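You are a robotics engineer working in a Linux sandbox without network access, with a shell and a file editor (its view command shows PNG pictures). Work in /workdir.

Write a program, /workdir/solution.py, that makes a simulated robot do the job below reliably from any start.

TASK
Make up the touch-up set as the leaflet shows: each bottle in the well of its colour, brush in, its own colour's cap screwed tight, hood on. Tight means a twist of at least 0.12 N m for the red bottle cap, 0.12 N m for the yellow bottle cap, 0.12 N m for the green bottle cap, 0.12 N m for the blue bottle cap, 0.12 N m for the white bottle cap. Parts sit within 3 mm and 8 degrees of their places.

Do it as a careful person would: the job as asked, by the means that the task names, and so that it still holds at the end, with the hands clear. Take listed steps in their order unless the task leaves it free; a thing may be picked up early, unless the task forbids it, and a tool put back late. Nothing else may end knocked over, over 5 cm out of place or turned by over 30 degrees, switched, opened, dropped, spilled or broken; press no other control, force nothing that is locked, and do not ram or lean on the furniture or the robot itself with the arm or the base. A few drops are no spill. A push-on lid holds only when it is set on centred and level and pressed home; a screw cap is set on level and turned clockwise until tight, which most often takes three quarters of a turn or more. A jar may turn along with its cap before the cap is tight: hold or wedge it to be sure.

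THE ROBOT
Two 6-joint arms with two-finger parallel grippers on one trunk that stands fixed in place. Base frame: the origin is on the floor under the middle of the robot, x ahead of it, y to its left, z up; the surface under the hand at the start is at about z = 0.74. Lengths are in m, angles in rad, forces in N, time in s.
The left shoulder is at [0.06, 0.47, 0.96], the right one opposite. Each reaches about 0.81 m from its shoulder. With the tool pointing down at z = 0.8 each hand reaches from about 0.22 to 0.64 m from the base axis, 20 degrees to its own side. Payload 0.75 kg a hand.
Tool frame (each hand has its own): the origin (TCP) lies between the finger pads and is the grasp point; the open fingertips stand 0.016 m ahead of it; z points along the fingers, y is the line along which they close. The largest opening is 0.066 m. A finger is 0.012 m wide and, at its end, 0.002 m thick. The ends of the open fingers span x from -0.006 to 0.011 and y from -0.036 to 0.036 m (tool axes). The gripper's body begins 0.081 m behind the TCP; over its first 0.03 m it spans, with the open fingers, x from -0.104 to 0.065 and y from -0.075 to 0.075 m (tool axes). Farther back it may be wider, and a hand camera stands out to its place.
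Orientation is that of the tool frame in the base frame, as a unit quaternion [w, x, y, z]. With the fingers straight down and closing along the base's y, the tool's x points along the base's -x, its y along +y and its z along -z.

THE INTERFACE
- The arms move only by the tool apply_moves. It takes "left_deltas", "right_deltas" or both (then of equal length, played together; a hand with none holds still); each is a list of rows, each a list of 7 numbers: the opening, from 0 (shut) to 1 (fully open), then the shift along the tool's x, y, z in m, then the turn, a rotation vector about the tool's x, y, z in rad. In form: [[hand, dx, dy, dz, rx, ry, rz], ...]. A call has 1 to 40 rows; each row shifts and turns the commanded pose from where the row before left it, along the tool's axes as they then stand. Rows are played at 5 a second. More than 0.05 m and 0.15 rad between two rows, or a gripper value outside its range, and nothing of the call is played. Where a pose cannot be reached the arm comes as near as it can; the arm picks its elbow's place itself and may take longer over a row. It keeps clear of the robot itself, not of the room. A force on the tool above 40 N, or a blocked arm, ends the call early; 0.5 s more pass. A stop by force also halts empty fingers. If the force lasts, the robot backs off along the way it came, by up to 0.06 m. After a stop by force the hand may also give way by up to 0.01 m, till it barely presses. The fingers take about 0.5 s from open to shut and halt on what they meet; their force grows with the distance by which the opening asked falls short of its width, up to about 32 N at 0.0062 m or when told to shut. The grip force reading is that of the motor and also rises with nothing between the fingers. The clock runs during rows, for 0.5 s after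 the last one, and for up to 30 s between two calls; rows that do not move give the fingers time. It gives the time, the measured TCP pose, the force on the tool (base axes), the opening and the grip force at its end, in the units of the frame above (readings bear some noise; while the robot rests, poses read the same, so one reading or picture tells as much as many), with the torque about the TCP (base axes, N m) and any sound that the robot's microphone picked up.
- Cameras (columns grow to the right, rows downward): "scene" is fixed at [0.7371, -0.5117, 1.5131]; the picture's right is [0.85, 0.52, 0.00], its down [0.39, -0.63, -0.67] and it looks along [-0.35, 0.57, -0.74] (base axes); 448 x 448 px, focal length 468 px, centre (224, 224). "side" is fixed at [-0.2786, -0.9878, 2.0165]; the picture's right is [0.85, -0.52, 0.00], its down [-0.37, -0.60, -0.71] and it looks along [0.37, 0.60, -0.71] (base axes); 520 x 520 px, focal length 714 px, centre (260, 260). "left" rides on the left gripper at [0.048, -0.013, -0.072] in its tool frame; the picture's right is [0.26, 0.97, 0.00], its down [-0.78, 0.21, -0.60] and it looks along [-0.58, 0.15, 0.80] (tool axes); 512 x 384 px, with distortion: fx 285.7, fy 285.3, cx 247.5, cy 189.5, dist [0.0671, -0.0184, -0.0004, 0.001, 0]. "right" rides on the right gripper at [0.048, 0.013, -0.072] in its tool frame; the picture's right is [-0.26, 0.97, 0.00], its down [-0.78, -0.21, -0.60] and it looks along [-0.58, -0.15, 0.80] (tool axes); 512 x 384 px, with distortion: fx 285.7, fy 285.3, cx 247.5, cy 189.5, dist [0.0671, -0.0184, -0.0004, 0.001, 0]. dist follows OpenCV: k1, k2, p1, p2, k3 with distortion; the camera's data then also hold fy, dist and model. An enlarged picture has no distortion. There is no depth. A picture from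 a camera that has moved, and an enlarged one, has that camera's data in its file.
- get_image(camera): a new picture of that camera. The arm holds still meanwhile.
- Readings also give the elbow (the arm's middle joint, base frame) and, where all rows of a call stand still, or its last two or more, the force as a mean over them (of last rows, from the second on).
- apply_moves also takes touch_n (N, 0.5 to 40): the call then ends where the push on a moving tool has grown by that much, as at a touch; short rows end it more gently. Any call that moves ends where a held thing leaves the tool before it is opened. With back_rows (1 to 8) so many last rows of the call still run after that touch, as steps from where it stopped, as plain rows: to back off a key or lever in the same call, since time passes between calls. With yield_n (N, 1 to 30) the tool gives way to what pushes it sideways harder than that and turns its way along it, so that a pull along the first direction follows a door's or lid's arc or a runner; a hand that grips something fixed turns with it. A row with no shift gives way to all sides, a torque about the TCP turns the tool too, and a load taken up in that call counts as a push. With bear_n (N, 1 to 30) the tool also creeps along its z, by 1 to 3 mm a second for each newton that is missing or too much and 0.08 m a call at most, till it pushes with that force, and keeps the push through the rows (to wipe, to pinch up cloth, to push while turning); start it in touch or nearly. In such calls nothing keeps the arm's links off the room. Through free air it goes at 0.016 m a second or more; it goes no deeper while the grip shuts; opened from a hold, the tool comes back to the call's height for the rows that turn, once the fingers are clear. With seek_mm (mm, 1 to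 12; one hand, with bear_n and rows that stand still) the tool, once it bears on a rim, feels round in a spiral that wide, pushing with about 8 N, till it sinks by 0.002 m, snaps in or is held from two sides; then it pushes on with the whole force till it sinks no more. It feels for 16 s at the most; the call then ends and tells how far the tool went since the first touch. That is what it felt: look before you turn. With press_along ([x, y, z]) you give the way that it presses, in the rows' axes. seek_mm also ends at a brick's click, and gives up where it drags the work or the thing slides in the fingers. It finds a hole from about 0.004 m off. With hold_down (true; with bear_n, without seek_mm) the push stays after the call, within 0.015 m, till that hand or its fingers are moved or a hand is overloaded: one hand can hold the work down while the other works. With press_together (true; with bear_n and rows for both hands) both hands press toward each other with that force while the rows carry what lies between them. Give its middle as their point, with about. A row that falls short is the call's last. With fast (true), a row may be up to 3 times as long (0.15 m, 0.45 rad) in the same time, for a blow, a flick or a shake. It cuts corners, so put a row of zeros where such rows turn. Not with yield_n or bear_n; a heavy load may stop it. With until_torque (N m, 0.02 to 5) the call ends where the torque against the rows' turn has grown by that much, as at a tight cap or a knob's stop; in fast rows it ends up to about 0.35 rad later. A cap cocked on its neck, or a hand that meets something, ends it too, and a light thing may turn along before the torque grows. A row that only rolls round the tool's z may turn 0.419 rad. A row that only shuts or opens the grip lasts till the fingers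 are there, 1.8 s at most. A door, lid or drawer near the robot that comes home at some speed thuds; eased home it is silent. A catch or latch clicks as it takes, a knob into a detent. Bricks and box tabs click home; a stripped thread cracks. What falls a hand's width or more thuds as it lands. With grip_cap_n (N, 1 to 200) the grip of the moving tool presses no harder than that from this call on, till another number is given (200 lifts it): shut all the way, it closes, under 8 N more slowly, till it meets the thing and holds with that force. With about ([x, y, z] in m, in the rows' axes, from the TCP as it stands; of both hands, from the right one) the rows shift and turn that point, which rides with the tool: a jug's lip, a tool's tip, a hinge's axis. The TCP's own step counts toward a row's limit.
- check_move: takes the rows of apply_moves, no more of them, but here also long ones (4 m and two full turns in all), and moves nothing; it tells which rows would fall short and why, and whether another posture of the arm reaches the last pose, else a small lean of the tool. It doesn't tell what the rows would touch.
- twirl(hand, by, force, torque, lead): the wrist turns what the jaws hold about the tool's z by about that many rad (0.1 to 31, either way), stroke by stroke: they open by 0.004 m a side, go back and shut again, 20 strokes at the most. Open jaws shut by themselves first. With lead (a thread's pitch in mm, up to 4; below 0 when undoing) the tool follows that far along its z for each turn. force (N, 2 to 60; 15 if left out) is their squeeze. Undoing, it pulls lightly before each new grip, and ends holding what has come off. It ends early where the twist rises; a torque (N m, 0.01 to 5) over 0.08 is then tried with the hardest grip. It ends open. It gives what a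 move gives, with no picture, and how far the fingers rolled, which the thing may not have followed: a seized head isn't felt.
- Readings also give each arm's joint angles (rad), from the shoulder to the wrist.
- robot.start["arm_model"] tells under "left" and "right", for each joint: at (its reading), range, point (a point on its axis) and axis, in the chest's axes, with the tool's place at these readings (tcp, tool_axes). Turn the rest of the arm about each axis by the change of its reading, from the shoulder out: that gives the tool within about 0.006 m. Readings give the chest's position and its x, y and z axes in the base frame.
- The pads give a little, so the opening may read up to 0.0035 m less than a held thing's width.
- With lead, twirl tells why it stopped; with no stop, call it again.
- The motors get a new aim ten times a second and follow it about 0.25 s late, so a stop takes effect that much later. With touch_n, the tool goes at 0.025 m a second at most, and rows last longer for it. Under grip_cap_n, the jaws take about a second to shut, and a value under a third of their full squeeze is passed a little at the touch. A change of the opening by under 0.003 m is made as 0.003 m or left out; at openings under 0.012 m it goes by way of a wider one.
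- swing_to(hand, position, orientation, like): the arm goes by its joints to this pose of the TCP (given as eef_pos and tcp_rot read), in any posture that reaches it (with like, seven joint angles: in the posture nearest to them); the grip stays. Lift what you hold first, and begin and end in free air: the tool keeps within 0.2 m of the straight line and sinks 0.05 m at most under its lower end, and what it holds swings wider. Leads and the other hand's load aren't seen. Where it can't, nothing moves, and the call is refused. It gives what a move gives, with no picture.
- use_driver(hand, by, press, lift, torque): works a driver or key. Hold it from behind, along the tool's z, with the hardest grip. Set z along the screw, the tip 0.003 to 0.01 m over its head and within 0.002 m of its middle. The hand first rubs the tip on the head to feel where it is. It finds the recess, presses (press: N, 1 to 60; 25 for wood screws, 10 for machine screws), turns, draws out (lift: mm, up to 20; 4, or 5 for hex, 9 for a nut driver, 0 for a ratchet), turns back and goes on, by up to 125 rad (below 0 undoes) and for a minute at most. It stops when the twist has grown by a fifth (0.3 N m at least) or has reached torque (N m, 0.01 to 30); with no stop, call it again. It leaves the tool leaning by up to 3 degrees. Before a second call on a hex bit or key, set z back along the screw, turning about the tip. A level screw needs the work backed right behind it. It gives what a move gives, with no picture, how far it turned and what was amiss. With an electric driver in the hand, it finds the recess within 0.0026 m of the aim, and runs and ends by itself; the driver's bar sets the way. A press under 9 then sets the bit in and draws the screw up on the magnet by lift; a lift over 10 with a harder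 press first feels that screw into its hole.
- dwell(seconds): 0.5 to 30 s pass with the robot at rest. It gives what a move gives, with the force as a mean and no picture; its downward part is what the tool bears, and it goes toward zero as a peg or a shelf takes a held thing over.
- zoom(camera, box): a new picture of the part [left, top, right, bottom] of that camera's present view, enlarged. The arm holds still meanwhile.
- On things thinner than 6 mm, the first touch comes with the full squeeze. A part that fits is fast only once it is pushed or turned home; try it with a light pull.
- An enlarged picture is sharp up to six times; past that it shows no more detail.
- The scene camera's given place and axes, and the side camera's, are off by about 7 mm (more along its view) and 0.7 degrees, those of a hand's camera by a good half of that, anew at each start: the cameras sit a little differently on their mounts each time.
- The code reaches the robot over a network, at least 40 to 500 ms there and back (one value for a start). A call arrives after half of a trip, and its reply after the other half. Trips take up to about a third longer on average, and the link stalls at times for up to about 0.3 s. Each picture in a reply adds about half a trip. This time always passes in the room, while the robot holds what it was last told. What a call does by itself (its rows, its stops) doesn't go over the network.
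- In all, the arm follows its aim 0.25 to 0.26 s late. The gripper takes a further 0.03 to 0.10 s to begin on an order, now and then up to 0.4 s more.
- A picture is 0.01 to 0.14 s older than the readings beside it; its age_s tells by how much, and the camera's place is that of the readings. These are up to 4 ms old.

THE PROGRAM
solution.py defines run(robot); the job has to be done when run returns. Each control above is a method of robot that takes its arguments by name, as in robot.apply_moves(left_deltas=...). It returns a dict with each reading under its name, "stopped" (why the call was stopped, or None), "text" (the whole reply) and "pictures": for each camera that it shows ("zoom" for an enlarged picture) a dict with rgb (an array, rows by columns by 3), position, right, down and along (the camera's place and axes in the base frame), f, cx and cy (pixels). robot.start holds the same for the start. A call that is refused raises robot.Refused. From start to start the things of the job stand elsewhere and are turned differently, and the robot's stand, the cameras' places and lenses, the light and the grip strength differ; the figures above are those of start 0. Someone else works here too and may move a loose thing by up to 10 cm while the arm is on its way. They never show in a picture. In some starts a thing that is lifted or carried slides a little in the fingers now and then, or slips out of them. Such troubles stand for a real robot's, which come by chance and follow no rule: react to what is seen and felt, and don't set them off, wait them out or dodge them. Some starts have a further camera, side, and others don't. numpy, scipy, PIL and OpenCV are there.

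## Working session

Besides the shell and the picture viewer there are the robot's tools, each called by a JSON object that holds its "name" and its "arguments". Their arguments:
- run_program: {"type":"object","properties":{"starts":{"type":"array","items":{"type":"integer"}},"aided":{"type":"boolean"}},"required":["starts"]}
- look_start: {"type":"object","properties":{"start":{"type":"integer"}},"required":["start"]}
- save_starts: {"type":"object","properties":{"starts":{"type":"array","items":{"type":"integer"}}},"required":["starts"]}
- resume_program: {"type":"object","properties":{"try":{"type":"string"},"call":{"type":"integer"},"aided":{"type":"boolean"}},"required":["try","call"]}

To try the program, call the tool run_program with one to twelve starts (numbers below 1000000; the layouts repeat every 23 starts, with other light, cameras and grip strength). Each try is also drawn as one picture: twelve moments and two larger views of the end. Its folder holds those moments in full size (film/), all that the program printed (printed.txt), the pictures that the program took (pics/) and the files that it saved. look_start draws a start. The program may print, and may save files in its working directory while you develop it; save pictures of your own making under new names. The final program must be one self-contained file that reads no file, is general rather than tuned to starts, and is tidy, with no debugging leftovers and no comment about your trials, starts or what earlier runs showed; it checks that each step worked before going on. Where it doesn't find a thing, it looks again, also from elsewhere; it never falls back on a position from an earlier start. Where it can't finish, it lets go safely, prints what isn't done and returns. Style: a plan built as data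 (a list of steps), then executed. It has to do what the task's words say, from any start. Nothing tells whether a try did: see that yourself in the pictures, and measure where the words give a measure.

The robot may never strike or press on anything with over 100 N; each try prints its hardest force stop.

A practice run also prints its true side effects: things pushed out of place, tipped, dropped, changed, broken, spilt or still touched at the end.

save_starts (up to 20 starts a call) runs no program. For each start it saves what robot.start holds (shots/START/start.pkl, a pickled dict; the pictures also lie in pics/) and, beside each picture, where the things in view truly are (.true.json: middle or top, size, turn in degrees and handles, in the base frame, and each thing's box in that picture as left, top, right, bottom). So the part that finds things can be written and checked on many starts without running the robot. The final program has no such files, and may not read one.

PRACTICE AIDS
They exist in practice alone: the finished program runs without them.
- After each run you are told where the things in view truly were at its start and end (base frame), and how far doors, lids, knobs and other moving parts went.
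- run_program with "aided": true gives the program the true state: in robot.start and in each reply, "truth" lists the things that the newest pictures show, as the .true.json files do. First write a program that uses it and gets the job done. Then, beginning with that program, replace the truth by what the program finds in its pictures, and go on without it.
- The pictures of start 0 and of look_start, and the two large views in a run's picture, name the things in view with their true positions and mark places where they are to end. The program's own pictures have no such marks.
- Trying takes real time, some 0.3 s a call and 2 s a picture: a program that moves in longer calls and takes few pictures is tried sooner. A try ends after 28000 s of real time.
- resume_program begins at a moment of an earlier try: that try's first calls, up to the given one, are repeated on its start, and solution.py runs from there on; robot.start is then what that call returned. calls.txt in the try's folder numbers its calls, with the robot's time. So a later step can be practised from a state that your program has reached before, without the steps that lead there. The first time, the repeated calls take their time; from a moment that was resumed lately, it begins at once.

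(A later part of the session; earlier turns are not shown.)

```bash
cd /workdir; cat src/30_vision.py
```

```text
# ---------------------------------------------------------------- pictures

class View:
    """A picture without distortion, with its camera's pose in the base frame."""

    def __init__(self, picture):
        self.rgb = cv2.GaussianBlur(picture['rgb'].astype(np.float32), (0, 0), 0.7)
        self.height, self.width = self.rgb.shape[:2]
        self.f, self.centre = picture['f'], np.array([picture['cx'], picture['cy']]) - 0.5
        u, _, vt = np.linalg.svd(np.c_[picture['right'], picture['down'], picture['along']])
        self.told = frame(u @ vt, picture['position'])
        self.pose = self.told
        self.screens = []

    @property
    def eye(self):
        return self.pose[:3, 3]

    def project(self, points):
        local = carry(inv(self.pose), points)
        depth = local[..., 2]
        return self.centre + self.f * local[..., :2] / np.maximum(depth, 1e-3)[..., None], depth

    def ray(self, pixel):
        flat = (np.asarray(pixel, float) - self.centre) / self.f
        return np.concatenate([flat, np.ones(flat.shape[:-1] + (1,))], -1) @ self.pose[:3, :3].T

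    def on_level(self, pixel, z):
        ray = self.ray(pixel)
        return self.eye + ray * ((z - self.eye[2]) / np.minimum(ray[..., 2], -1e-3))[..., None]

    def inside(self, pixels, margin=0):
        return ((pixels >= margin) & (pixels <= np.array([self.width, self.height]) - 1 - margin)).all(-1)

    def sample(self, pixels):
        grid = np.asarray(pixels, np.float32).reshape(-1, np.shape(pixels)[-2], 2)
        values = cv2.remap(self.rgb, grid, None, cv2.INTER_LINEAR, borderMode=cv2.BORDER_REPLICATE)
        return values.reshape(np.shape(pixels)[:-1] + (3,))

    def sees(self, points, solids=(), grow=0.001):
        """Whether each point is in the picture, with none of the (piece, pose) solids before it."""
        pixels, depth = self.project(points)
        seen = self.inside(pixels, 2) & (depth > 0.02)
        for piece, pose in itertools.chain(solids, self.screens):
            if piece.planes is None or not seen.any():
                continue
            back = inv(pose)
            local, eye = carry(back, points[seen]), carry(back, self.eye)
            way = local - eye
            along = np.clip(way @ (piece.middle - eye) / (way * way).sum(1), 0, 1)
            if np.linalg.norm(eye + along[:, None] * way - piece.middle, axis=1).min() < piece.radius + grow:
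                seen[seen] = ~piece.hides(local, eye, grow)
        return seen


def tones(rgb):
    """Brightness, red over green and green over blue, as logarithms."""
    log = np.log(rgb + 12)
    return np.stack([np.log(rgb.mean(-1) + 12), log[..., 0] - log[..., 1], log[..., 1] - log[..., 2]], -1)


# The way in `tones` by which a piece differs from what lies round it.
LOOKS = {'red': (0, 1, 0), 'green': (0, -1, 0), 'blue': (0, -0.3, -0.8), 'yellow': (0.2, 0, 1),
         'white': (1.2, -0.3, -1.2), 'pale': (1, 0, 0), 'bright': (0.8, 0, 0), 'dark': (-1, 0, 0), 'edge': (0, 0, 0)}


def outline(shape, pose, view, solids=(), count=160):
    """Points on the visible rims of a shape's pieces: base-frame places, outward normals in the picture, looks."""
    eye = carry(inv(pose), view.eye)
    rims = []
    for piece in shape:
        if piece.look is None or piece.facing is not None and piece.facing @ unit(eye - piece.middle) < 0.15:
            continue
        pixels, depth = view.project(carry(pose, piece.points))
        if depth.min() < 0.005:
            continue
        loop = cv2.convexHull(pixels.astype(np.float32), returnPoints=False)[:, 0]
        steps = np.roll(pixels[loop], -1, 0) - pixels[loop]
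        rims.append((piece, loop, steps, np.linalg.norm(steps, axis=1) + 1e-9))
    spacing = np.clip(sum(rim[3].sum() for rim in rims) / count, 2.5, 14)
    found = [(np.zeros((0, 3)), np.zeros((0, 2)), np.zeros((0, 3)))]
    for piece, loop, steps, sizes in rims:
        ends = np.cumsum(sizes)
        marks = np.arange(spacing / 2, ends[-1], spacing)
        k = np.searchsorted(ends, marks)
        part = (1 - (ends[k] - marks) / sizes[k])[:, None]
        points = piece.points[loop[k]] * (1 - part) + piece.points[np.roll(loop, -1)[k]] * part
        keep = np.ones(len(points), bool)
        for other in shape:
            if other is not piece and other.planes is not None and piece.facing is None:
                keep &= ~other.hides(points, eye, 0.1 * MM)
            elif other.planes is not None and other is not piece:
                keep &= ~other.hides(points, eye, -0.2 * MM)
        normals = np.c_[steps[k, 1], -steps[k, 0]] / sizes[k, None]
        found.append((carry(pose, points[keep]), normals[keep], np.tile(LOOKS[piece.look], (keep.sum(), 1))))
    points, normals, looks = (np.concatenate(column) for column in zip(*found))
    seen = view.sees(points, solids)
    return points[seen], normals[seen], looks[seen]


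def edge_profiles(view, pixels, normals, looks, reach):
    """For each rim point, how much like the wanted edge the picture is at each pixel along its normal (0 to 1),
    and where exactly that edge lies."""
    offsets = np.arange(-reach - 3, reach + 4)
    line = pixels[:, None] + offsets[:, None] * normals[:, None]
    across = normals[:, None, ::-1] * (1.2, -1.2)
    rgb = (view.sample(line - across) + view.sample(line) + view.sample(line + across)) / 3
    slope = np.linalg.norm(rgb[:, 2:] - rgb[:, :-2], axis=-1)
    before, here, after = slope[:, 1:-3], slope[:, 2:-2], slope[:, 3:-1]
    tone = tones(rgb)
    step = (tone[:, :-6] + tone[:, 1:-5] - tone[:, 5:-1] - tone[:, 6:]) / 2
    wanted = np.where(looks.any(1)[:, None], np.einsum('nok,nk->no', step, looks), np.linalg.norm(step, axis=-1))
    strength = np.clip(wanted / 0.22, 0, 1) * 0.75 + 0.25 * np.clip(np.linalg.norm(step, axis=-1) / 0.3, 0, 1)
    strength *= (here >= before) & (here > after) & view.inside(line[:, 3:-3], 2)
    strength *= here / (here + 8) * np.sqrt(here / (here.max(1, keepdims=True) + 1e-6)) ** 0.5
    exact = offsets[3:-3] + np.clip(0.5 * (before - after) / np.minimum(before - 2 * here + after, -1e-6), -0.5, 0.5)
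    return strength, exact


def rim_motion(view, points, normals, about):
    """Pixels by which each rim point moves along its normal for a nudge of the shape about a point."""
    local = carry(inv(view.pose), points)
    depth = local[:, 2:]
    pull = view.f / depth * np.c_[normals, -(normals * local[:, :2]).sum(1, keepdims=True) / depth]
    pull = pull @ view.pose[:3, :3].T
    return np.c_[pull, np.cross(points - about, pull)]


@dataclass
class Fit:
    pose: np.ndarray
    support: float = 0.0                    # share of the visible rim that lies on edges
    count: int = 0                          # visible rim points
    spread: np.ndarray = None               # covariance of a nudge of the pose


def spread_of(shifts, turns, axes=np.eye(3)):
    """Covariance of a nudge from its standard deviations in mm and degrees along the given axes."""
    sizes = np.r_[np.broadcast_to(shifts, 3) * MM, np.broadcast_to(turns, 3) * DEG]
    root = np.kron(np.eye(2), axes) * np.maximum(sizes, 1e-6)
    return root @ root.T


def search(shape, pose, views, spread, solids, dice):
    """The pose within the spread whose rim lies best on edges, by ever narrower random trials."""
    root = np.linalg.cholesky(spread)
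    motions, profiles = [], []
    rims = [(view, *outline(shape, pose, view, solids, 110)) for view in views]
    rims = [(view, points, normals, looks, rim_motion(view, points, normals, pose[:3, 3]) @ root)
            for view, points, normals, looks in rims if len(points)]
    if not rims:
        return pose
    reach = int(np.clip(2.6 * max(np.linalg.norm(rim[4], axis=1).max() for rim in rims), 4, 90))
    for view, points, normals, looks, motion in rims:
        profiles.append(edge_profiles(view, view.project(points)[0], normals, looks, reach)[0])
        motions.append(motion)
    motion, profile = np.concatenate(motions).astype(np.float32), np.concatenate(profiles).astype(np.float32)
    profile = np.pad(profile, ((0, 0), (1, 1)))
    rows = np.arange(len(profile)) * profile.shape[1]
    stiffness = motion.T @ motion / len(motion)
    trials = dice.normal(size=(1500, 6)) * 1.2
    trials[0] = 0
    blur = max(reach / 9, 1.5)
    while True:
        soft = profile.copy()
        for k in range(1, int(2 * blur) + 1):
            fade = np.float32(np.exp(-0.5 * (k / blur) ** 2))
            soft[:, k:] = np.maximum(soft[:, k:], profile[:, :-k] * fade)
            soft[:, :-k] = np.maximum(soft[:, :-k], profile[:, k:] * fade)
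        soft[:, [0, -1]] = 0
        where = np.clip(trials.astype(np.float32) @ motion.T + (reach + 1.5), 0, 2 * reach + 2).astype(np.int32)
        score = soft.ravel()[where + rows].mean(1) - 0.004 * (trials ** 2).sum(1)
        best = trials[np.argsort(-score)[:25]]
        if blur < 1.2:
            return nudged(pose, root @ best[0])
        jitter = np.linalg.cholesky(np.linalg.inv(np.eye(6) * 4 + stiffness * 3 / blur ** 2))
        trials = np.vstack([best, np.repeat(best, 24, 0) + dice.normal(size=(600, 6)) @ jitter.T])
        blur /= 1.6


def fit_shape(shape, guess, views, spread, solids=(), start=None, seek=True):
    """Lay a shape's rim on the edges in the views, near a guess with the given spread."""
    pose = guess if start is None else start
    dice = np.random.default_rng(0)
    if seek:
        pose = search(shape, pose, views, spread, solids, dice)
    prior = np.linalg.inv(spread)
    fit = Fit(pose, spread=spread)
    for width in (2.5, 1.6, 1.0, 0.8):
        motions, strengths, places, plain = [], [], [], []
        for view in views:
            points, normals, looks = outline(shape, pose, view, solids)
            if len(points):
                strength, exact = edge_profiles(view, view.project(points)[0], normals, looks, 6)
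                motions.append(rim_motion(view, points, normals, pose[:3, 3]))
                strengths.append(strength)
                places.append(exact)
                plain.append(looks.any(1))
        if sum(map(len, motions)) < 8:
            return Fit(pose, spread=spread)
        motion, strength, exact, plain = map(np.concatenate, (motions, strengths, places, plain))
        delta, owed, rows = np.zeros(6), gap(pose, guess), np.arange(len(motion))
        for _ in range(4):
            miss = exact - (motion @ delta)[:, None]
            weights = strength / (1 + (miss / width) ** 2) ** 2
            pick = weights.argmax(1)
            weight, place = weights[rows, pick], exact[rows, pick]
            trust = weight / max(width, 1.0) ** 2 * min(1, 25 / len(motion))
            firmness = (motion.T * trust) @ motion + prior
            delta = np.linalg.solve(firmness, (motion.T * trust) @ place + prior @ owed)
        pose = nudged(pose, delta)
        on_edge = strength * (abs(exact - (motion @ delta)[:, None]) < 1.5)
        support = np.clip(on_edge.max(1) / 0.5, 0, 1)[plain].sum() / max(plain.sum(), 1)
        fit = Fit(pose, float(support), int(plain.sum()), np.linalg.inv(firmness))
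    return fit
```

```bash
cd /workdir; cat src/40_arm.py src/50_calibration.py
```

```text
# ---------------------------------------------------------------- the arm's joints

SIDES = {'left': 1, 'right': -1}
UPPER_ARM, FOREARM, HAND = np.array([0.0596, 0, 0.2999]), 0.3, 0.1998
LOWEST = np.array([-1.9, -1.4, 0.60, -2.6, 0.33, -2.95])
HIGHEST = np.array([1.9, 1.15, 2.90, 2.6, 2.10, 2.95])
FULL_OPENING = 0.066
STIFFNESS = np.array([200, 285, 245, 40, 40, 10])       # N m per rad


def links(shoulder, q):
    """Each joint's axis and a point on it, and the tool's pose. Both arms count their angles as the right one does."""
    rot, at, axes, points = np.eye(3), shoulder, [], []
    for angle, axis, reach in zip(q, (Z, Y, Y, Z, Y, Z), (0 * Z, UPPER_ARM, FOREARM * Z, 0 * Z, HAND * Z, 0 * Z)):
        axes.append(rot @ axis)
        points.append(at)
        rot = rot @ turn(axis * angle)
        at = at + rot @ reach
    return np.array(axes), np.array(points), frame(rot, at)


def jacobian(shoulder, q, point=None):
    """The nudge of the tool, about the point or else its own origin, for a turn of each joint."""
    axes, points, tool = links(shoulder, q)
    return np.c_[np.cross(axes, (tool[:3, 3] if point is None else point) - points), axes].T


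def joints_for(shoulder, poses):
    """Joint angles for one tool pose or many, with the elbow up and the wrist unflipped; not a number where out of reach."""
    poses = np.asarray(poses)
    wrist = poses[..., :3, 3] - HAND * poses[..., :3, 2] - shoulder
    out, far, upper = np.hypot(wrist[..., 0], wrist[..., 1]), np.linalg.norm(wrist, axis=-1), length(UPPER_ARM)
    crook = np.arctan2(UPPER_ARM[0], UPPER_ARM[2])
    with np.errstate(invalid='ignore'):
        bend = np.arccos((far ** 2 - upper ** 2 - FOREARM ** 2) / (2 * upper * FOREARM))
    waist = np.arctan2(wrist[..., 1], wrist[..., 0])
    lift = np.arctan2(out, wrist[..., 2]) - np.arctan2(FOREARM * np.sin(bend), upper + FOREARM * np.cos(bend)) - crook
    pitch, zero = lift + bend + crook, np.zeros_like(waist)
    cw, sw, cp, sp = np.cos(waist), np.sin(waist), np.cos(pitch), np.sin(pitch)
    back = np.stack([np.stack([cw * cp, sw * cp, -sp], -1), np.stack([-sw, cw, zero], -1),
                     np.stack([cw * sp, sw * sp, cp], -1)], -2)
    m = back @ poses[..., :3, :3]
    return np.stack([waist, lift, bend + crook, np.arctan2(m[..., 1, 2], m[..., 0, 2]),
                     np.arccos(np.clip(m[..., 2, 2], -1, 1)), np.arctan2(m[..., 2, 1], -m[..., 2, 0])], -1)


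def room_to_limits(q):
    """The least angle between any joint and the end of the range in which it works well."""
    return np.nan_to_num(np.minimum(q - LOWEST, HIGHEST - q).min(-1), nan=-1.0)


def give(shoulder, q):
    """How far each joint sags under the arm's weight, and how far friction lets it trail its aim."""
    axes, points, tool = links(shoulder, q)
    hand = 8.3 * np.cross(carry(tool, (-0.012, 0, -0.12)) - points, -Z)
    arm = np.cross(8.8 * (points[2] - points[1]) + 4.0 * (points[3] - points[1]), -Z) @ axes[1]
    load = (hand * axes).sum(1) + arm * np.eye(6)[1]
    sag = load * (0, 3.3, 0.8, 6, 6, 0) + (0, 0, 3.5, 0, 0, 0)
    return sag * 0.001, (np.array([2.5, 10, 8, 3.5, 4.5, 4.5]) + abs(load) * (0, 1.1, 0, 0, 0, 0)) * 0.001


def eased(count):
    """Shares of a way for so many rows, setting out and arriving gently."""
    speed = np.minimum(np.minimum(np.arange(count) + 1.0, 0.75 * (count - np.arange(count)) - 0.35), 2)
    return np.cumsum(speed) / speed.sum()


class Trouble(Exception):
    """A step did not go as it should."""


class Arm:
    """One arm. Its poses and joint angles are the true ones: the readings plus the errors that calibration finds."""

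    def __init__(self, robot, side):
        self.robot, self.side = robot, side
        self.mounting = np.array([0.06, 0.47 * SIDES[side], 0.96])
        self.errors = np.zeros(15)                      # joints' zeros, the camera's mount, the shoulder's place
        self.habit = np.zeros((2, 6))                   # what each joint was seen to trail beyond `give`, falling and rising
        self.lean = np.zeros(6)                         # the side of its friction on which each joint rests
        self.opening, self.squeeze = FULL_OPENING, 200
        self.held, self.aim, self.aim_known = None, None, False
        self.note(robot.start)
        self.lens = robot.start['pictures'][side]
        self.told_mount = inv(links(self.mounting, self.reading)[2]) @ View(self.lens).told

    @property
    def shoulder(self):
        return self.mounting + self.errors[12:]

    @property
    def mount(self):
        return nudged(self.told_mount, self.errors[6:12])

    @property
    def joints(self):
        return self.reading + self.errors[:6]

    @property
    def pose(self):
        return self.pose_at(self.joints)

    def pose_at(self, joints):
        return links(self.shoulder, joints)[2]

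    def joints_at(self, poses):
        return joints_for(self.shoulder, poses)

    def note(self, reply):
        mirror = -SIDES[self.side]
        self.reading = np.array(reply[self.side + '_joint angles'])[[0, 1, 3, 4, 5, 6]] * (mirror, 1, 1, mirror, 1, mirror)
        self.width = reply[self.side + '_finger_gap']
        self.torque = np.array(reply[self.side + '_wrist_torque'])
        self.force = np.array(reply[self.side + '_contact_force'])
        self.reply = reply

    def note_camera(self, told):
        """A picture tells the arm's pose afresh."""
        slope = jacobian(self.mounting, self.reading)
        miss = gap(links(self.mounting, self.reading)[2], told @ inv(self.told_mount))
        self.reading = self.reading + np.linalg.solve(slope.T @ slope + 1e-4 * np.eye(6), slope.T @ miss)

    def take_aim(self):
        """Give the motors a known aim that keeps the arm where it is."""
        self.aim, self.lean = self.reading - give(self.mounting, self.reading)[0], np.zeros(6)
        pose = links(self.mounting, self.aim)[2]
        x, y, z, w = Rotation.from_matrix(pose[:3, :3]).as_quat()
        self.note(self.robot.swing_to(hand=self.side, position=pose[:3, 3].tolist(), orientation=[w, x, y, z]))
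        self.aim_known = True

    def play(self, aims, **options):
        """Send the motors through these aims, a row or more for each. Returns why the robot stopped short, if it did."""
        rows, at = [], links(self.mounting, self.aim)[2]
        for aim in aims:
            whole = gap(at, links(self.mounting, aim)[2])
            parts = int(max(length(whole[:3]) / 0.047, length(whole[3:]) / 0.142)) + 1
            for k in range(1, parts + 1):
                pose = links(self.mounting, self.aim + (aim - self.aim) * k / parts)[2]
                step, at = inv(at) @ pose, pose
                rows.append([self.opening / FULL_OPENING, *step[:3, 3].tolist(), *turn_of(step[:3, :3]).tolist()])
            self.aim = aim
        for k in range(0, len(rows), 40):
            self.note(self.robot.apply_moves(**{self.side + '_deltas': rows[k:k + 40]}, grip_cap_n=self.squeeze, **options))
            if self.reply['stopped']:
                self.aim, self.lean, self.aim_known = self.reading, np.zeros(6), False
                return self.reply['stopped']
        return None

    def follow(self, path, force=None, **options):
        """Move through these joint angles, a row for each, aiming past them by the joints' sag and friction.
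        With a force (N, base axes), the tool also bears that hard on what it meets."""
        if not np.isfinite(path).all():
            raise Trouble('out of reach')
        aims, start = [], self.reading
        edge = start
        for joints in path:
            wanted = joints - self.errors[:6]
            moving = abs(wanted - edge) > 0.0009
            self.lean = np.where(moving, np.sign(wanted - edge), self.lean)
            edge = np.where(moving, wanted, edge)
            sag, trail = give(self.mounting, wanted)
            habit = np.where(self.lean > 0, self.habit[1], self.habit[0])
            aim = wanted - sag + trail * self.lean - habit
            if force is None:
                aims.append(np.where(edge != start, aim, self.aim))
            else:
                aims.append(aim + jacobian(self.shoulder, joints)[:3].T @ force / STIFFNESS)
        stopped = self.play(aims, **options)
        if force is None and not stopped:
            sure = abs(edge - start) > 0.004
            self.habit[(self.lean > 0).astype(int), np.arange(6)] += 0.3 * sure * np.clip(self.reading - wanted, -0.01, 0.01)
        return stopped

    def line(self, start, goal, stride=0.02):
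        """Joint angles along the straight way between two poses."""
        whole = gap(start, goal)
        count = int(max(length(whole[:3]) / stride, length(whole[3:]) / (5 * stride)) + 2)
        return list(self.joints_at([nudged(start, whole * share) for share in eased(count)]))

    def slide(self, goal, stride=0.02, **options):
        return self.follow(self.line(self.pose, goal, stride), **options)

    def grip(self, opening, squeeze=200):
        self.opening, self.squeeze = float(np.clip(opening, 0, FULL_OPENING)), squeeze
        return self.play([self.aim])
# ---------------------------------------------------------------- calibration

class Calibration:
    """Finds the arms' errors and the tray's place together, from all pictures of the tray and the fingers so far."""

    ARM_SPREAD = np.r_[np.array([0.7, 0.4, 0.4, 2, 2, 2]) * DEG, [4 * MM] * 3, [0.25 * DEG] * 3, [1.2 * MM] * 3]
    TRAY_SPREAD = np.array([15 * MM, 15 * MM, 0.2 * MM, 0.03 * DEG, 0.03 * DEG, 2 * DEG])

    def __init__(self, arms, tray_guess):
        self.arms, self.guess, self.tray = list(arms), tray_guess, tray_guess
        self.sightings, self.mounts = [], {}
        self.covariance = np.diag(np.r_[self.ARM_SPREAD, self.ARM_SPREAD, self.TRAY_SPREAD] ** 2)

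    def saw_fingers(self, arm, mount, spread):
        self.mounts[arm.side] = gap(arm.told_mount, mount), np.linalg.inv(spread + spread_of(0.3, 0.1))
        self.solve()

    def saw_tray(self, arm, view, fit):
        firmness = np.linalg.inv(fit.spread + spread_of(0.35, 0.08))
        self.sightings.append((arm, view.reading, inv(view.pose) @ fit.pose, firmness))
        self.solve()

    def camera_slope(self, arm, reading, point):
        """The camera's pose, and how errors nudge what it sees at a point, relative to the tray's own nudge."""
        joints = reading + arm.errors[:6]
        tool = arm.pose_at(joints)
        camera, axes = tool @ arm.mount, tool[:3, :3]
        point = carry(camera, point)
        first = 15 * self.arms.index(arm)
        slope = np.zeros((6, 36))
        slope[:, first:first + 6] = jacobian(arm.shoulder, joints, point)
        slope[:3, first + 6:first + 9] = axes
        slope[:, first + 9:first + 12] = np.c_[np.cross(axes.T, point - camera[:3, 3]), axes.T].T
        slope[:3, first + 12:first + 15] = np.eye(3)
        return camera, slope

    def doubt(self, arm, point):
        """Covariance of the pose in which this arm's camera now shows something at a point, as against the tray."""
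        slope = self.camera_slope(arm, arm.reading, carry(inv(arm.pose @ arm.mount), point))[1]
        slope[:, 30:] = -np.eye(6)
        slope[:3, 33:] = np.cross(point - self.tray[:3, 3], np.eye(3)).T
        return slope @ self.covariance @ slope.T + spread_of(0.5, 0.15)

    def solve(self):
        prior = np.r_[self.ARM_SPREAD, self.ARM_SPREAD, self.TRAY_SPREAD] ** -2
        for _ in range(3 if len(self.sightings) < 20 else 1):
            state = np.r_[self.arms[0].errors, self.arms[1].errors, gap(self.guess, self.tray)]
            firmness, pull = np.diag(prior), -prior * state
            for k, arm in enumerate(self.arms):
                if arm.side in self.mounts:
                    seen, weight = self.mounts[arm.side]
                    part = slice(15 * k + 6, 15 * k + 12)
                    firmness[part, part] += weight
                    pull[part] += weight @ (seen - state[part])
            for arm, reading, seen, weight in self.sightings:
                camera, slope = self.camera_slope(arm, reading, seen[:3, 3])
                slope[:, 30:] = -np.eye(6)
                miss = gap(camera @ seen, self.tray)
                oddity = miss @ np.linalg.solve(np.linalg.inv(weight) + slope @ self.covariance @ slope.T, miss)
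                weight = weight / (1 + oddity / 15)
                firmness += slope.T @ weight @ slope
                pull += slope.T @ weight @ miss
            self.covariance = np.linalg.inv(firmness)
            state += self.covariance @ pull
            self.arms[0].errors, self.arms[1].errors = state[:15], state[15:30]
            self.tray = nudged(self.guess, state[30:])
```

```bash
cd /workdir; cat src/60_world.py
```

```text
# ---------------------------------------------------------------- what stands where

STAND = block((-400, 190), (-620, 620), (700, 835))


@dataclass(eq=False)
class Thing:
    kind: str
    colour: str
    pose: np.ndarray                        # in the base frame, as last seen
    in_hand: np.ndarray = None              # in the tool frame, while it is held
    home: str = None                        # the colour of the well at which it has been put

    def __post_init__(self):
        self.shape = SHAPES[self.kind](self.colour)
        self.name = f'{self.colour} {self.kind}' if self.kind in ('bottle', 'cap') else self.kind

    @property
    def at(self):
        return self.pose[:3, 3]

    @property
    def axis(self):
        return self.pose[:3, 2]

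    def solids(self, pose=None):
        return [(piece, self.pose if pose is None else pose) for piece in self.shape if piece.planes is not None]


def clearance(balls, poses, solids, most=0.025):
    """For each pose, the least distance of the balls that ride on it from the solids, up to `most`."""
    poses = np.asarray(poses).reshape(-1, 4, 4)
    points = (balls[:, :3] @ poses[:, :3, :3].transpose(0, 2, 1) + poses[:, None, :3, 3]).reshape(-1, 3)
    radii = np.tile(balls[:, 3], len(poses))
    low, high = np.ascontiguousarray(points.T - radii - most), np.ascontiguousarray(points.T + radii + most)
    least, largest = low.min(1), high.max(1)
    room = np.full(len(points), most)
    for piece, pose in solids:
        box = carry(pose, piece.box)
        bottom, top = box.min(0), box.max(0)
        if (least > top).any() or (largest < bottom).any():
            continue
        near = np.flatnonzero((low[2] < top[2]) & (low[1] < top[1]) & (high[1] > bottom[1]) & (low[0] < top[0]) & (high[0] > bottom[0]))
        if len(near):
            room[near] = np.minimum(room[near], piece.distance(carry(inv(pose), points[near])) - radii[near])
    return room.reshape(len(poses), -1).min(1)


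class World:
    """The arms, the fixed bench and the loose things, with safe ways to move among them and to look at them."""

    def __init__(self, robot):
        self.robot = robot
        self.arms = {side: Arm(robot, side) for side in SIDES}
        self.bench = tray_shape() + bench_shape()
        self.calibration = Calibration(self.arms.values(), shift((0.53, 0.08, TRAY_Z)))
        self.things = []

    @property
    def tray(self):
        return self.calibration.tray

    def at_well(self, kind, colour):
        return next((thing for thing in self.things if thing.kind == kind and thing.home == colour), None)

    def solids(self, *without):
        fixed = [(piece, self.tray) for piece in self.bench if piece.planes is not None] + [(STAND, np.eye(4))]
        return fixed + [solid for thing in self.things if thing.in_hand is None and thing not in without for solid in thing.solids()]

    def balls(self, arm, opening=None):
        """The outline of a hand with what it holds."""
        balls = gripper_balls(arm.width if opening is None else opening, arm.mount)
        if arm.held:
            balls = np.vstack([balls, np.c_[carry(arm.held.in_hand, SKINS[arm.held.kind]), np.zeros(len(SKINS[arm.held.kind]))]])
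        return balls

    def route(self, arm, start, goal, margin=0.022):
        """Joint angles from start to goal, with the arm raised at the shoulder as far as it takes to clear everything."""
        balls, solids = self.balls(arm, max(arm.width, arm.opening)), self.solids()
        ends = clearance(balls, [arm.pose_at(start), arm.pose_at(goal)], solids, margin) - 0.002
        sweep = max(length(gap(arm.pose_at(a), arm.pose_at(b)) * (1, 1, 1, 0.12, 0.12, 0.12))
                    for a, b in itertools.pairwise(np.linspace(start, goal, 5))) * 4
        count = int(sweep / 0.012) + 2
        path, gone = np.linspace(start, goal, count), np.linspace(0, sweep, count)
        wanted = np.minimum(margin - 0.001, np.minimum(ends[0] + gone, ends[1] + sweep - gone))
        poses = np.array([arm.pose_at(joints) for joints in path])
        notch = np.array([spin(turn(Z * joints[0]) @ Y * -0.03, arm.shoulder) for joints in path])
        lift, low = np.zeros(count), np.arange(count)
        for _ in range(16):
            low = low[clearance(balls, poses[low], solids, margin) < wanted[low]]
            if not len(low):
                break
            lift[low] += 0.03
            poses[low] = notch[low] @ poses[low]
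        else:
            raise Trouble('no free way')
        apart = np.maximum(abs(gone[:, None] - gone) - 0.025, 0)
        path[:, 1] -= np.maximum(lift - 1.5 * apart, 0).max(1)
        return np.vstack([start, path, goal])

    def travel(self, arm, goal, pace=1.0):
        """Take a hand through free air to a pose."""
        joints = arm.joints_at(goal)
        if not np.isfinite(joints).all():
            raise Trouble('out of reach')
        if not arm.aim_known:
            arm.take_aim()
        route = self.route(arm, arm.joints, joints)
        poses = [arm.pose_at(joints) for joints in route]
        steps = np.array([gap(a, b) for a, b in itertools.pairwise(poses)])
        rows = np.max([np.linalg.norm(steps[:, :3], axis=1) / 0.036, np.linalg.norm(steps[:, 3:], axis=1) / 0.125,
                       abs(np.diff(route, axis=0)).max(1) / 0.16], 0)
        marks = np.r_[0, np.cumsum(rows / pace + 1e-9)]
        shares = eased(int(marks[-1] + 2.7)) * marks[-1]
        if arm.follow(np.stack([np.interp(shares, marks, column) for column in route.T], 1)):
            raise Trouble(f'the {arm.side} arm was stopped on its way')

    def park(self, arm):
        side = SIDES[arm.side]
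        pose = frame(turn(Z * side * -0.2) @ DOWN, (0.27, side * 0.43, 1.0))
        if length(gap(arm.pose, pose)) > 0.08:
            self.travel(arm, pose)

    def look(self, arm, points=None):
        """A picture from a hand's camera, enlarged as far as still shows the points."""
        lens = arm.lens
        size = np.array(lens['rgb'].shape[1::-1], float)
        middle, share = size / 2, 1.0
        if points is not None:
            local = carry(inv(arm.pose @ arm.mount), points)
            flat = local[:, :2] / np.maximum(local[:, 2:], 0.02)
            pixels = np.clip(flat * lens['f'] + (lens['cx'], lens['cy']), 0, size)
            share = np.clip(((np.ptp(pixels, axis=0) + 24) / size).max(), 0.17, 1)
            middle = np.clip((pixels.min(0) + pixels.max(0)) / 2, size * share / 2, size * (1 - share / 2))
        box = np.r_[middle - size * share / 2, middle + size * share / 2].round().astype(int).tolist()
        view = View(self.robot.zoom(camera=arm.side, box=box)['pictures']['zoom'])
        arm.note_camera(view.told)
        view.arm, view.reading, view.width_held, view.held = arm, arm.reading, arm.width, arm.held
        return self.aligned(view)

    def aligned(self, view):
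        """Place a hand camera's view by the newest calibration, with the hand's own fingers and load as screens."""
        arm = view.arm
        view.tool = arm.pose_at(view.reading + arm.errors[:6])
        view.pose = view.tool @ arm.mount
        view.screens = [(piece, view.tool) for piece in finger_shape(view.width_held)]
        return view

    def loads(self, arm):
        return arm.held.solids(arm.pose @ arm.held.in_hand) if arm.held else []

    def sight_tray(self, view, least=0.62):
        """Add what a view shows of the tray to the calibration."""
        arm = view.arm
        solids = [solid for thing in self.things if thing.in_hand is None and thing.kind != 'hood' for solid in thing.solids()]
        spread = self.calibration.doubt(arm, self.tray[:3, 3])
        fit = fit_shape(self.bench, self.tray, [view], spread * 2 + spread_of(1, 0.3), solids + self.loads(arm))
        fit = fit_shape(self.bench, fit.pose, [view], spread_of(8, 3), solids + self.loads(arm), seek=False)
        good = fit.support > least and fit.count > 50
        if good:
            self.calibration.saw_tray(arm, view, fit)
            self.aligned(view)
        TRACE('tray', view, [(self.bench, self.tray if good else fit.pose)], f'{fit.support:.2f} {fit.count}')
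        return good

    def sight_fingers(self, arm):
        """Find the camera's place on the hand from how it sees the fingers."""
        views, shapes = [], []
        for opening in (0.022, 0.05):
            arm.grip(opening)
            view = self.look(arm)
            eye = arm.told_mount[:3, 3]
            view.pose, view.screens = arm.told_mount, []
            shape = [Piece(piece.points - eye, piece.look) for piece in finger_shape(arm.width)]
            fit = fit_shape(shape, shift(eye), [view], spread_of(4, 0.2), start=views[-1].pose if views else None)
            fit = fit_shape(shape, shift(eye), [view], spread_of(4, 0.2), start=fit.pose)
            fit = fit_shape(shape, shift(eye), [view], spread_of(4, 0.2), start=fit.pose, seek=False)
            TRACE('fingers', view, [(shape, fit.pose)], f'{fit.support:.2f}')
            views.append(fit)
        good = [fit for fit in views if fit.support > 0.6]
        if good:
            middle = np.mean([gap(shift(eye), fit.pose) for fit in good], 0)
            self.calibration.saw_fingers(arm, shift(eye) @ inv(nudged(shift(eye), middle)) @ arm.told_mount, good[-1].spread)
        return bool(good)

    def viewpoint(self, arm, point, distance=0.17, way=None, slant=0.45):
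        """A free pose from which a hand's camera sees a point past the fingers, looking about along `way`
        and that far from straight down."""
        sight = unit(np.array([-0.22, 0.04 * SIDES[arm.side], 1]))
        outward = heading(point - arm.shoulder)
        rots = np.array([turn(Z * (outward + yaw)) @ turn(Y * -lean) @ DOWN
                         for yaw in np.arange(-5, 6) * 0.4 for lean in np.arange(-2, 7) * 0.16])
        poses = np.tile(np.eye(4), (len(rots), 1, 1))
        poses[:, :3, :3], poses[:, :3, 3] = rots, point - rots @ (arm.mount[:3, 3] + sight * distance)
        joints, sights = arm.joints_at(poses), rots @ sight
        wish = np.sin(slant) * (level(outward) if way is None else way) - np.cos(slant) * Z
        cost = np.linalg.norm(sights - wish, axis=1) + 0.05 * abs(np.nan_to_num(joints - arm.joints)).max(1)
        order = [k for k in np.argsort(cost) if room_to_limits(joints[k]) > 0.03]
        for k in order[:25]:
            if clearance(self.balls(arm), poses[k], self.solids())[0] > 0.018:
                return poses[k], cost[k]
        return None, np.inf
```

```bash
cd /workdir; cat src/70_plan.py src/80_hands.py
```

```text
# ---------------------------------------------------------------- choosing grips and relays

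# Where each kind is gripped on its axis, how far the fingertips reach past that, and its widths across y and x (mm).
GRIPS = {'bottle': (9, 6, (30, 30)), 'cap': (4, 5, (26,)), 'brush': (21, 4, (16,)), 'hood': (41, 5, (50, 14))}
REST_HEIGHTS = {'bottle': (28.5, 15), 'cap': (13.5, 13), 'brush': (None, 8), 'hood': (49.5, None)}     # standing, lying
SPARE = 6 * MM                  # room beside each open finger
BACK_OFF = shift(-0.045 * Z)
YAWS = np.array([spin(Z * k * 15 * DEG) for k in range(24)])
STROKE_STEP = 7.5 * DEG


def grip_of(kind, yaw, pitch):
    """A tool pose in a thing's frame."""
    height, depth, _ = GRIPS[kind]
    return frame(turn(Z * yaw) @ turn(Y * pitch) @ DOWN, Z * height * MM) @ shift(np.array([-3, 0, depth - 16]) * MM)


def grips_of(kind):
    """All tool poses in which a thing can be gripped, and its width in each."""
    widths = GRIPS[kind][2]
    pairs = list(itertools.product(range(4 if len(widths) > 1 else 1), np.arange(-24, 24) * 7.5 * DEG))
    return (np.array([grip_of(kind, face * np.pi / 2, pitch) for face, pitch in pairs]),
            np.array([widths[face % 2] * MM for face, _ in pairs]))


def likenesses(kind, pose):
    """The poses that can't be told from this one; of a lying round thing, those with a level y."""
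    if kind == 'bottle':
        return pose[None]
    if kind != 'hood':
        if abs(pose[2, 2]) > 0.95:
            return pose @ YAWS
        pose = pose @ spin(Z * np.arctan2(pose[2, 1], pose[2, 0]))
    return pose @ YAWS[::12]


def posture_cost(arm, tools):
    """How awkward the arm is in each of these tool poses."""
    joints = arm.joints_at(tools)
    room = room_to_limits(joints)
    cost = 5 * (1 + tools[..., 2, 2]) + 15 * np.maximum(0.2 - room, 0) + 0.15 * abs(np.nan_to_num(joints[..., 5]))
    return np.where(room > 0.02, cost, np.inf)


def crowding_cost(arm, tools, opening, solids):
    """How near the gripper comes to the solids in each of these tool poses."""
    balls = gripper_balls(opening, arm.mount)
    tips = balls[:, 2] > 0.008
    near, far = clearance(balls[tips], tools, solids, 0.008), clearance(balls[~tips], tools, solids, 0.012)
    return np.where((near > -0.001) & (far > 0.002), 3 * (1 - near / 0.008) ** 2 + 12 * (1 - far / 0.012) ** 2, np.inf)


def free_spots(world, thing):
    """Places on the board with room round them, spread over it."""
    grid = carry(world.tray, corners(np.arange(-172, 100, 15), np.arange(-330, 331, 15), (45,)))
    solids = world.solids(thing)
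    column = np.array([(0, 0, z, 0) for z in (-0.015, 0.01)])
    low = [solid for solid in solids if carry(solid[1], solid[0].points)[:, 2].max() > BOARD_Z + 0.004]
    column[:, 2] = (-0.07, -0.045)
    room = clearance(column, [shift(point) for point in grid], low, 0.06)
    spots = []
    for k in np.argsort(0.03 * grid[:, 0] + 0.01 * abs(grid[:, 1]) - room):
        if room[k] > 0.032 and all(length(grid[k] - spot) > 0.055 for spot in spots):
            spots.append(grid[k])
    return np.array(spots) * (1, 1, 0) + BOARD_Z * Z


def relay_places(world, thing):
    """Ways to leave a thing on the board for a new grip, each with its likenesses."""
    standing, lying = REST_HEIGHTS[thing.kind]
    stances = [shift(Z * standing * MM)] if standing else []
    if lying and (not standing or thing.axis[2] < 0.7):
        flat = frame(turn(Y * np.pi / 2), np.array([-GRIPS[thing.kind][0], 0, lying]) * MM)
        stances += list(flat @ YAWS[::6]) if thing.kind == 'bottle' else [flat]
    kinds = []
    for stance in stances:
        alike = len(likenesses(thing.kind, stance))
        kinds += [likenesses(thing.kind, yaw @ stance) for yaw in (YAWS[:1] if alike == 24 else YAWS[::2])]
    return [shift(spot) @ poses for spot in free_spots(world, thing) for poses in kinds]


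@dataclass
class Leg:
    """One carry of a thing in one grip."""
    arm: Arm
    grip: np.ndarray
    width: float
    start: np.ndarray
    end: np.ndarray
    last: bool


def plan_leg(world, thing, goal):
    """The first leg of the easiest way to get a thing to its goal, if need be by way of relays on the board."""
    places = [likenesses(thing.kind, thing.pose), likenesses(thing.kind, goal)] + relay_places(world, thing)
    poses, place = np.concatenate(places), np.repeat(np.arange(len(places)), [len(p) for p in places])
    firsts = np.searchsorted(place, np.arange(len(places)))
    grips, widths = grips_of(thing.kind)
    arms, solids = list(world.arms.values()), world.solids(thing)
    upward = poses[:, 2, :3]
    rows, columns = np.nonzero((abs(upward @ grips[:, :3, 1].T) < 0.25) & (upward @ grips[:, :3, 2].T < -0.48))
    cost = np.full((len(poses), 2, len(grips)), np.inf, np.float32)
    for a, arm in enumerate(arms):
        cost[rows, a, columns] = posture_cost(arm, poses[rows] @ grips[columns])
    load = np.c_[SKINS[thing.kind], np.zeros(len(SKINS[thing.kind]))]
    checked = set()

    def check(p, a):
        checked.add((p, a))
        rows, columns = np.nonzero(np.isfinite(cost[:, a]) & (place == p)[:, None])
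        tools = poses[rows] @ grips[columns]
        extra = np.where(np.isfinite(posture_cost(arms[a], tools @ BACK_OFF) + posture_cost(arms[a], shift(0.04 * Z) @ tools)), 0, np.inf)
        for width in np.unique(widths[columns]):
            same = widths[columns] == width
            extra[same] += np.maximum(crowding_cost(arms[a], tools[same], min(width + 2 * SPARE, FULL_OPENING), solids),
                                      crowding_cost(arms[a], shift(0.02 * Z) @ tools[same], width, solids))
        if p > 1:
            room = clearance(load, [shift(z * Z) @ poses[rows[0]] for z in (0.015, 0.03, 0.045)], solids, 0.015).min()
            extra += 600 * (0.015 - room) if room > 0.006 else np.inf
        cost[rows, a, columns] += extra

    check(0, 0), check(0, 1), check(1, 0), check(1, 1)
    while True:
        left = np.where(np.arange(len(places)) == 1, 0, np.inf)
        for _ in range(4):
            onward = cost + np.where(place == 0, np.inf, left[place])[:, None, None].astype(np.float32)
            total = cost + onward.min(0) + 10
            left = np.minimum(left, np.minimum.reduceat(total.min((1, 2)), firsts))
        if not np.isfinite(left[0]):
            raise Trouble(f'no grip gets the {thing.name} to its place')
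        legs, p = [], 0
        while p != 1:
            k, a, g = np.unravel_index(total[place == p].argmin(), total[place == p].shape)
            legs.append((a, g, firsts[p] + k, onward[:, a, g].argmin()))
            p = place[legs[-1][3]]
        new = {(place[k], a) for a, _, *ends in legs for k in ends} - checked
        if not new:
            a, g, start, end = legs[0]
            TRACE('plan', None, (), f'{thing.name} {left[0]:.1f} ' + ' | '.join(f'{arms[a].side} face{g // 48} pitch{(g % 48 - 24) * 7.5} to {poses[e][:3, 3].round(3)}' for a, g, s, e in legs) + f' checks {len(checked)}')
            return Leg(arms[a], grips[g], widths[g], poses[start], poses[end], len(legs) == 1)
        for p, a in new:
            check(p, a)


def plan_strokes(world, cap):
    """The arm, and its grips from first to last, for the longest clockwise stroke on a cap that sits on its bottle."""
    best, solids = (0, None, None), world.solids(cap)
    for arm, pitch in itertools.product(world.arms.values(), np.arange(-7, 8) * 7.5 * DEG):
        grips = np.array([grip_of('cap', -k * STROKE_STEP, pitch) for k in range(48)])
        tools = cap.pose @ grips
        cost = posture_cost(arm, tools) + posture_cost(arm, tools @ BACK_OFF) * 0.01
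        fit = np.isfinite(cost)
        if fit.any():
            cost[fit] += crowding_cost(arm, tools[fit], (GRIPS['cap'][2][0] + 8) * MM, solids)
        for first in np.flatnonzero(np.isfinite(cost)):
            span = np.arange(first, first + 28) % 48
            worth = np.arange(28) / (8 + np.arange(28)) / (10 + np.maximum.accumulate(cost[span]))
            if worth.max() > best[0]:
                best = worth.max(), arm, grips[span[:worth.argmax() + 1]]
    if best[1] is None:
        raise Trouble(f'no room to turn the {cap.name}')
    return best[1:]
# ---------------------------------------------------------------- picking up and putting down

def raised(pose, by):
    return shift(Z * by) @ pose


def use(world, arm):
    """Give this arm the table."""
    for other in world.arms.values():
        if other is not arm:
            world.park(other)


def locate(world, thing, views, reach=7):
    """Fit a thing that rests on the bench to the views, near where it was last seen. Returns whether it is there."""
    spread = spread_of((reach, reach, 1), (0.7, 0.7, reach * 1.5))
    fit = fit_shape(thing.shape, thing.pose, views, spread, world.solids(thing))
    TRACE('locate', views[-1], [(thing.shape, fit.pose)], f'{thing.name} {fit.support:.2f} {fit.count} {(gap(thing.pose, fit.pose) / (MM, MM, MM, DEG, DEG, DEG)).round(1)}')
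    good = fit.support > 0.45 and fit.count > 20
    if good:
        thing.pose = fit.pose
    return good


def sight_load(world, arm):
    """See how the held thing sits in the fingers."""
    thing = arm.held
    view = world.look(arm, carry(arm.pose @ thing.in_hand, SKINS[thing.kind] * 1.3))
    guess = view.tool @ thing.in_hand
    about = carry(guess, Z * GRIPS[thing.kind][0] * MM) - guess[:3, 3]
    lever = np.eye(6)
    lever[:3, 3:] = np.cross(about, np.eye(3)).T
    spread = lever @ spread_of((2, 0.4, 2), (1, 5, 1), view.tool[:3, :3]) @ lever.T
    fit = fit_shape(thing.shape, guess, [view], spread)
    TRACE('load', view, [(thing.shape, fit.pose)], f'{thing.name} {fit.support:.2f} {fit.count} {(gap(thing.in_hand, inv(view.tool) @ fit.pose) / (MM, MM, MM, DEG, DEG, DEG)).round(1)}')
    if fit.support > 0.5 and fit.count > 15:
        thing.in_hand = inv(view.tool) @ fit.pose


def take(world, arm, thing, width):
    """Shut the fingers on a thing."""
    arm.grip(0)
    TRACE('take', None, (), f'{thing.name} width {arm.width / MM:.1f} of {width / MM:.1f}')
    if not width - 5 * MM < arm.width < width + 3 * MM:
        arm.grip(width + 2 * SPARE)
        arm.slide(arm.pose @ BACK_OFF)
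        raise Trouble(f'missed the {thing.name}')
    in_hand = inv(arm.pose) @ thing.pose
    middle = carry(in_hand, Z * GRIPS[thing.kind][0] * MM)
    across = in_hand[:3, np.argmax(abs(in_hand[1, :3]))] if len(GRIPS[thing.kind][2]) > 1 else unit(Y - in_hand[:3, 2] * in_hand[1, 2])
    squared = spin(swing(across * np.sign(across[1]), Y), middle)
    arm.held, thing.in_hand = thing, shift(-middle[1] * Y) @ squared @ in_hand


def pick(world, thing, leg):
    arm = leg.arm
    use(world, arm)
    thing.pose = leg.start
    arm.opening = min(leg.width + 2 * SPARE + 4 * MM, FULL_OPENING)
    world.travel(arm, thing.pose @ leg.grip @ BACK_OFF)
    if not locate(world, thing, [world.look(arm, carry(thing.pose, SKINS[thing.kind] * 1.6))]):
        raise Trouble(f'the {thing.name} is not where it was')
    arm.opening = leg.width + 2 * SPARE
    goal = thing.pose @ leg.grip
    arm.slide(goal @ shift(-0.018 * Z))
    arm.slide(shift(0.4 * (carry(goal, -0.018 * Z) - arm.pose[:3, 3])) @ goal, 0.01)
    TRACE('at grip', None, (), (gap(arm.pose, goal) / (MM, MM, MM, DEG, DEG, DEG)).round(1))
    take(world, arm, thing, leg.width)
    arm.slide(raised(arm.pose, 0.04))


def release(world, arm):
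    """Open the fingers and draw them back."""
    thing = arm.held
    thing.pose = arm.pose @ thing.in_hand
    arm.held = thing.in_hand = None
    arm.grip(arm.width + 2 * SPARE)
    arm.slide(arm.pose @ BACK_OFF)


def put_down(world, arm, pose):
    thing = arm.held
    world.travel(arm, raised(pose, 0.03) @ inv(thing.in_hand))
    sight_load(world, arm)
    goal = pose @ inv(thing.in_hand)
    arm.slide(raised(goal, 0.006))
    arm.slide(goal, 0.006, force=-0.5 * Z)
    TRACE('down', None, (), (gap(arm.pose, goal) / (MM, MM, MM, DEG, DEG, DEG)).round(1))
    release(world, arm)
    thing.pose = pose


def fetch(world, thing, goal):
    """Take a thing up in a grip that suits its goal. Returns the arm and the pose in which it is to arrive."""
    for _ in range(5):
        leg = plan_leg(world, thing, goal)
        pick(world, thing, leg)
        if leg.last:
            return leg.arm, leg.end
        put_down(world, leg.arm, leg.end)
    raise Trouble(f'found no grip for the {thing.name}')
```

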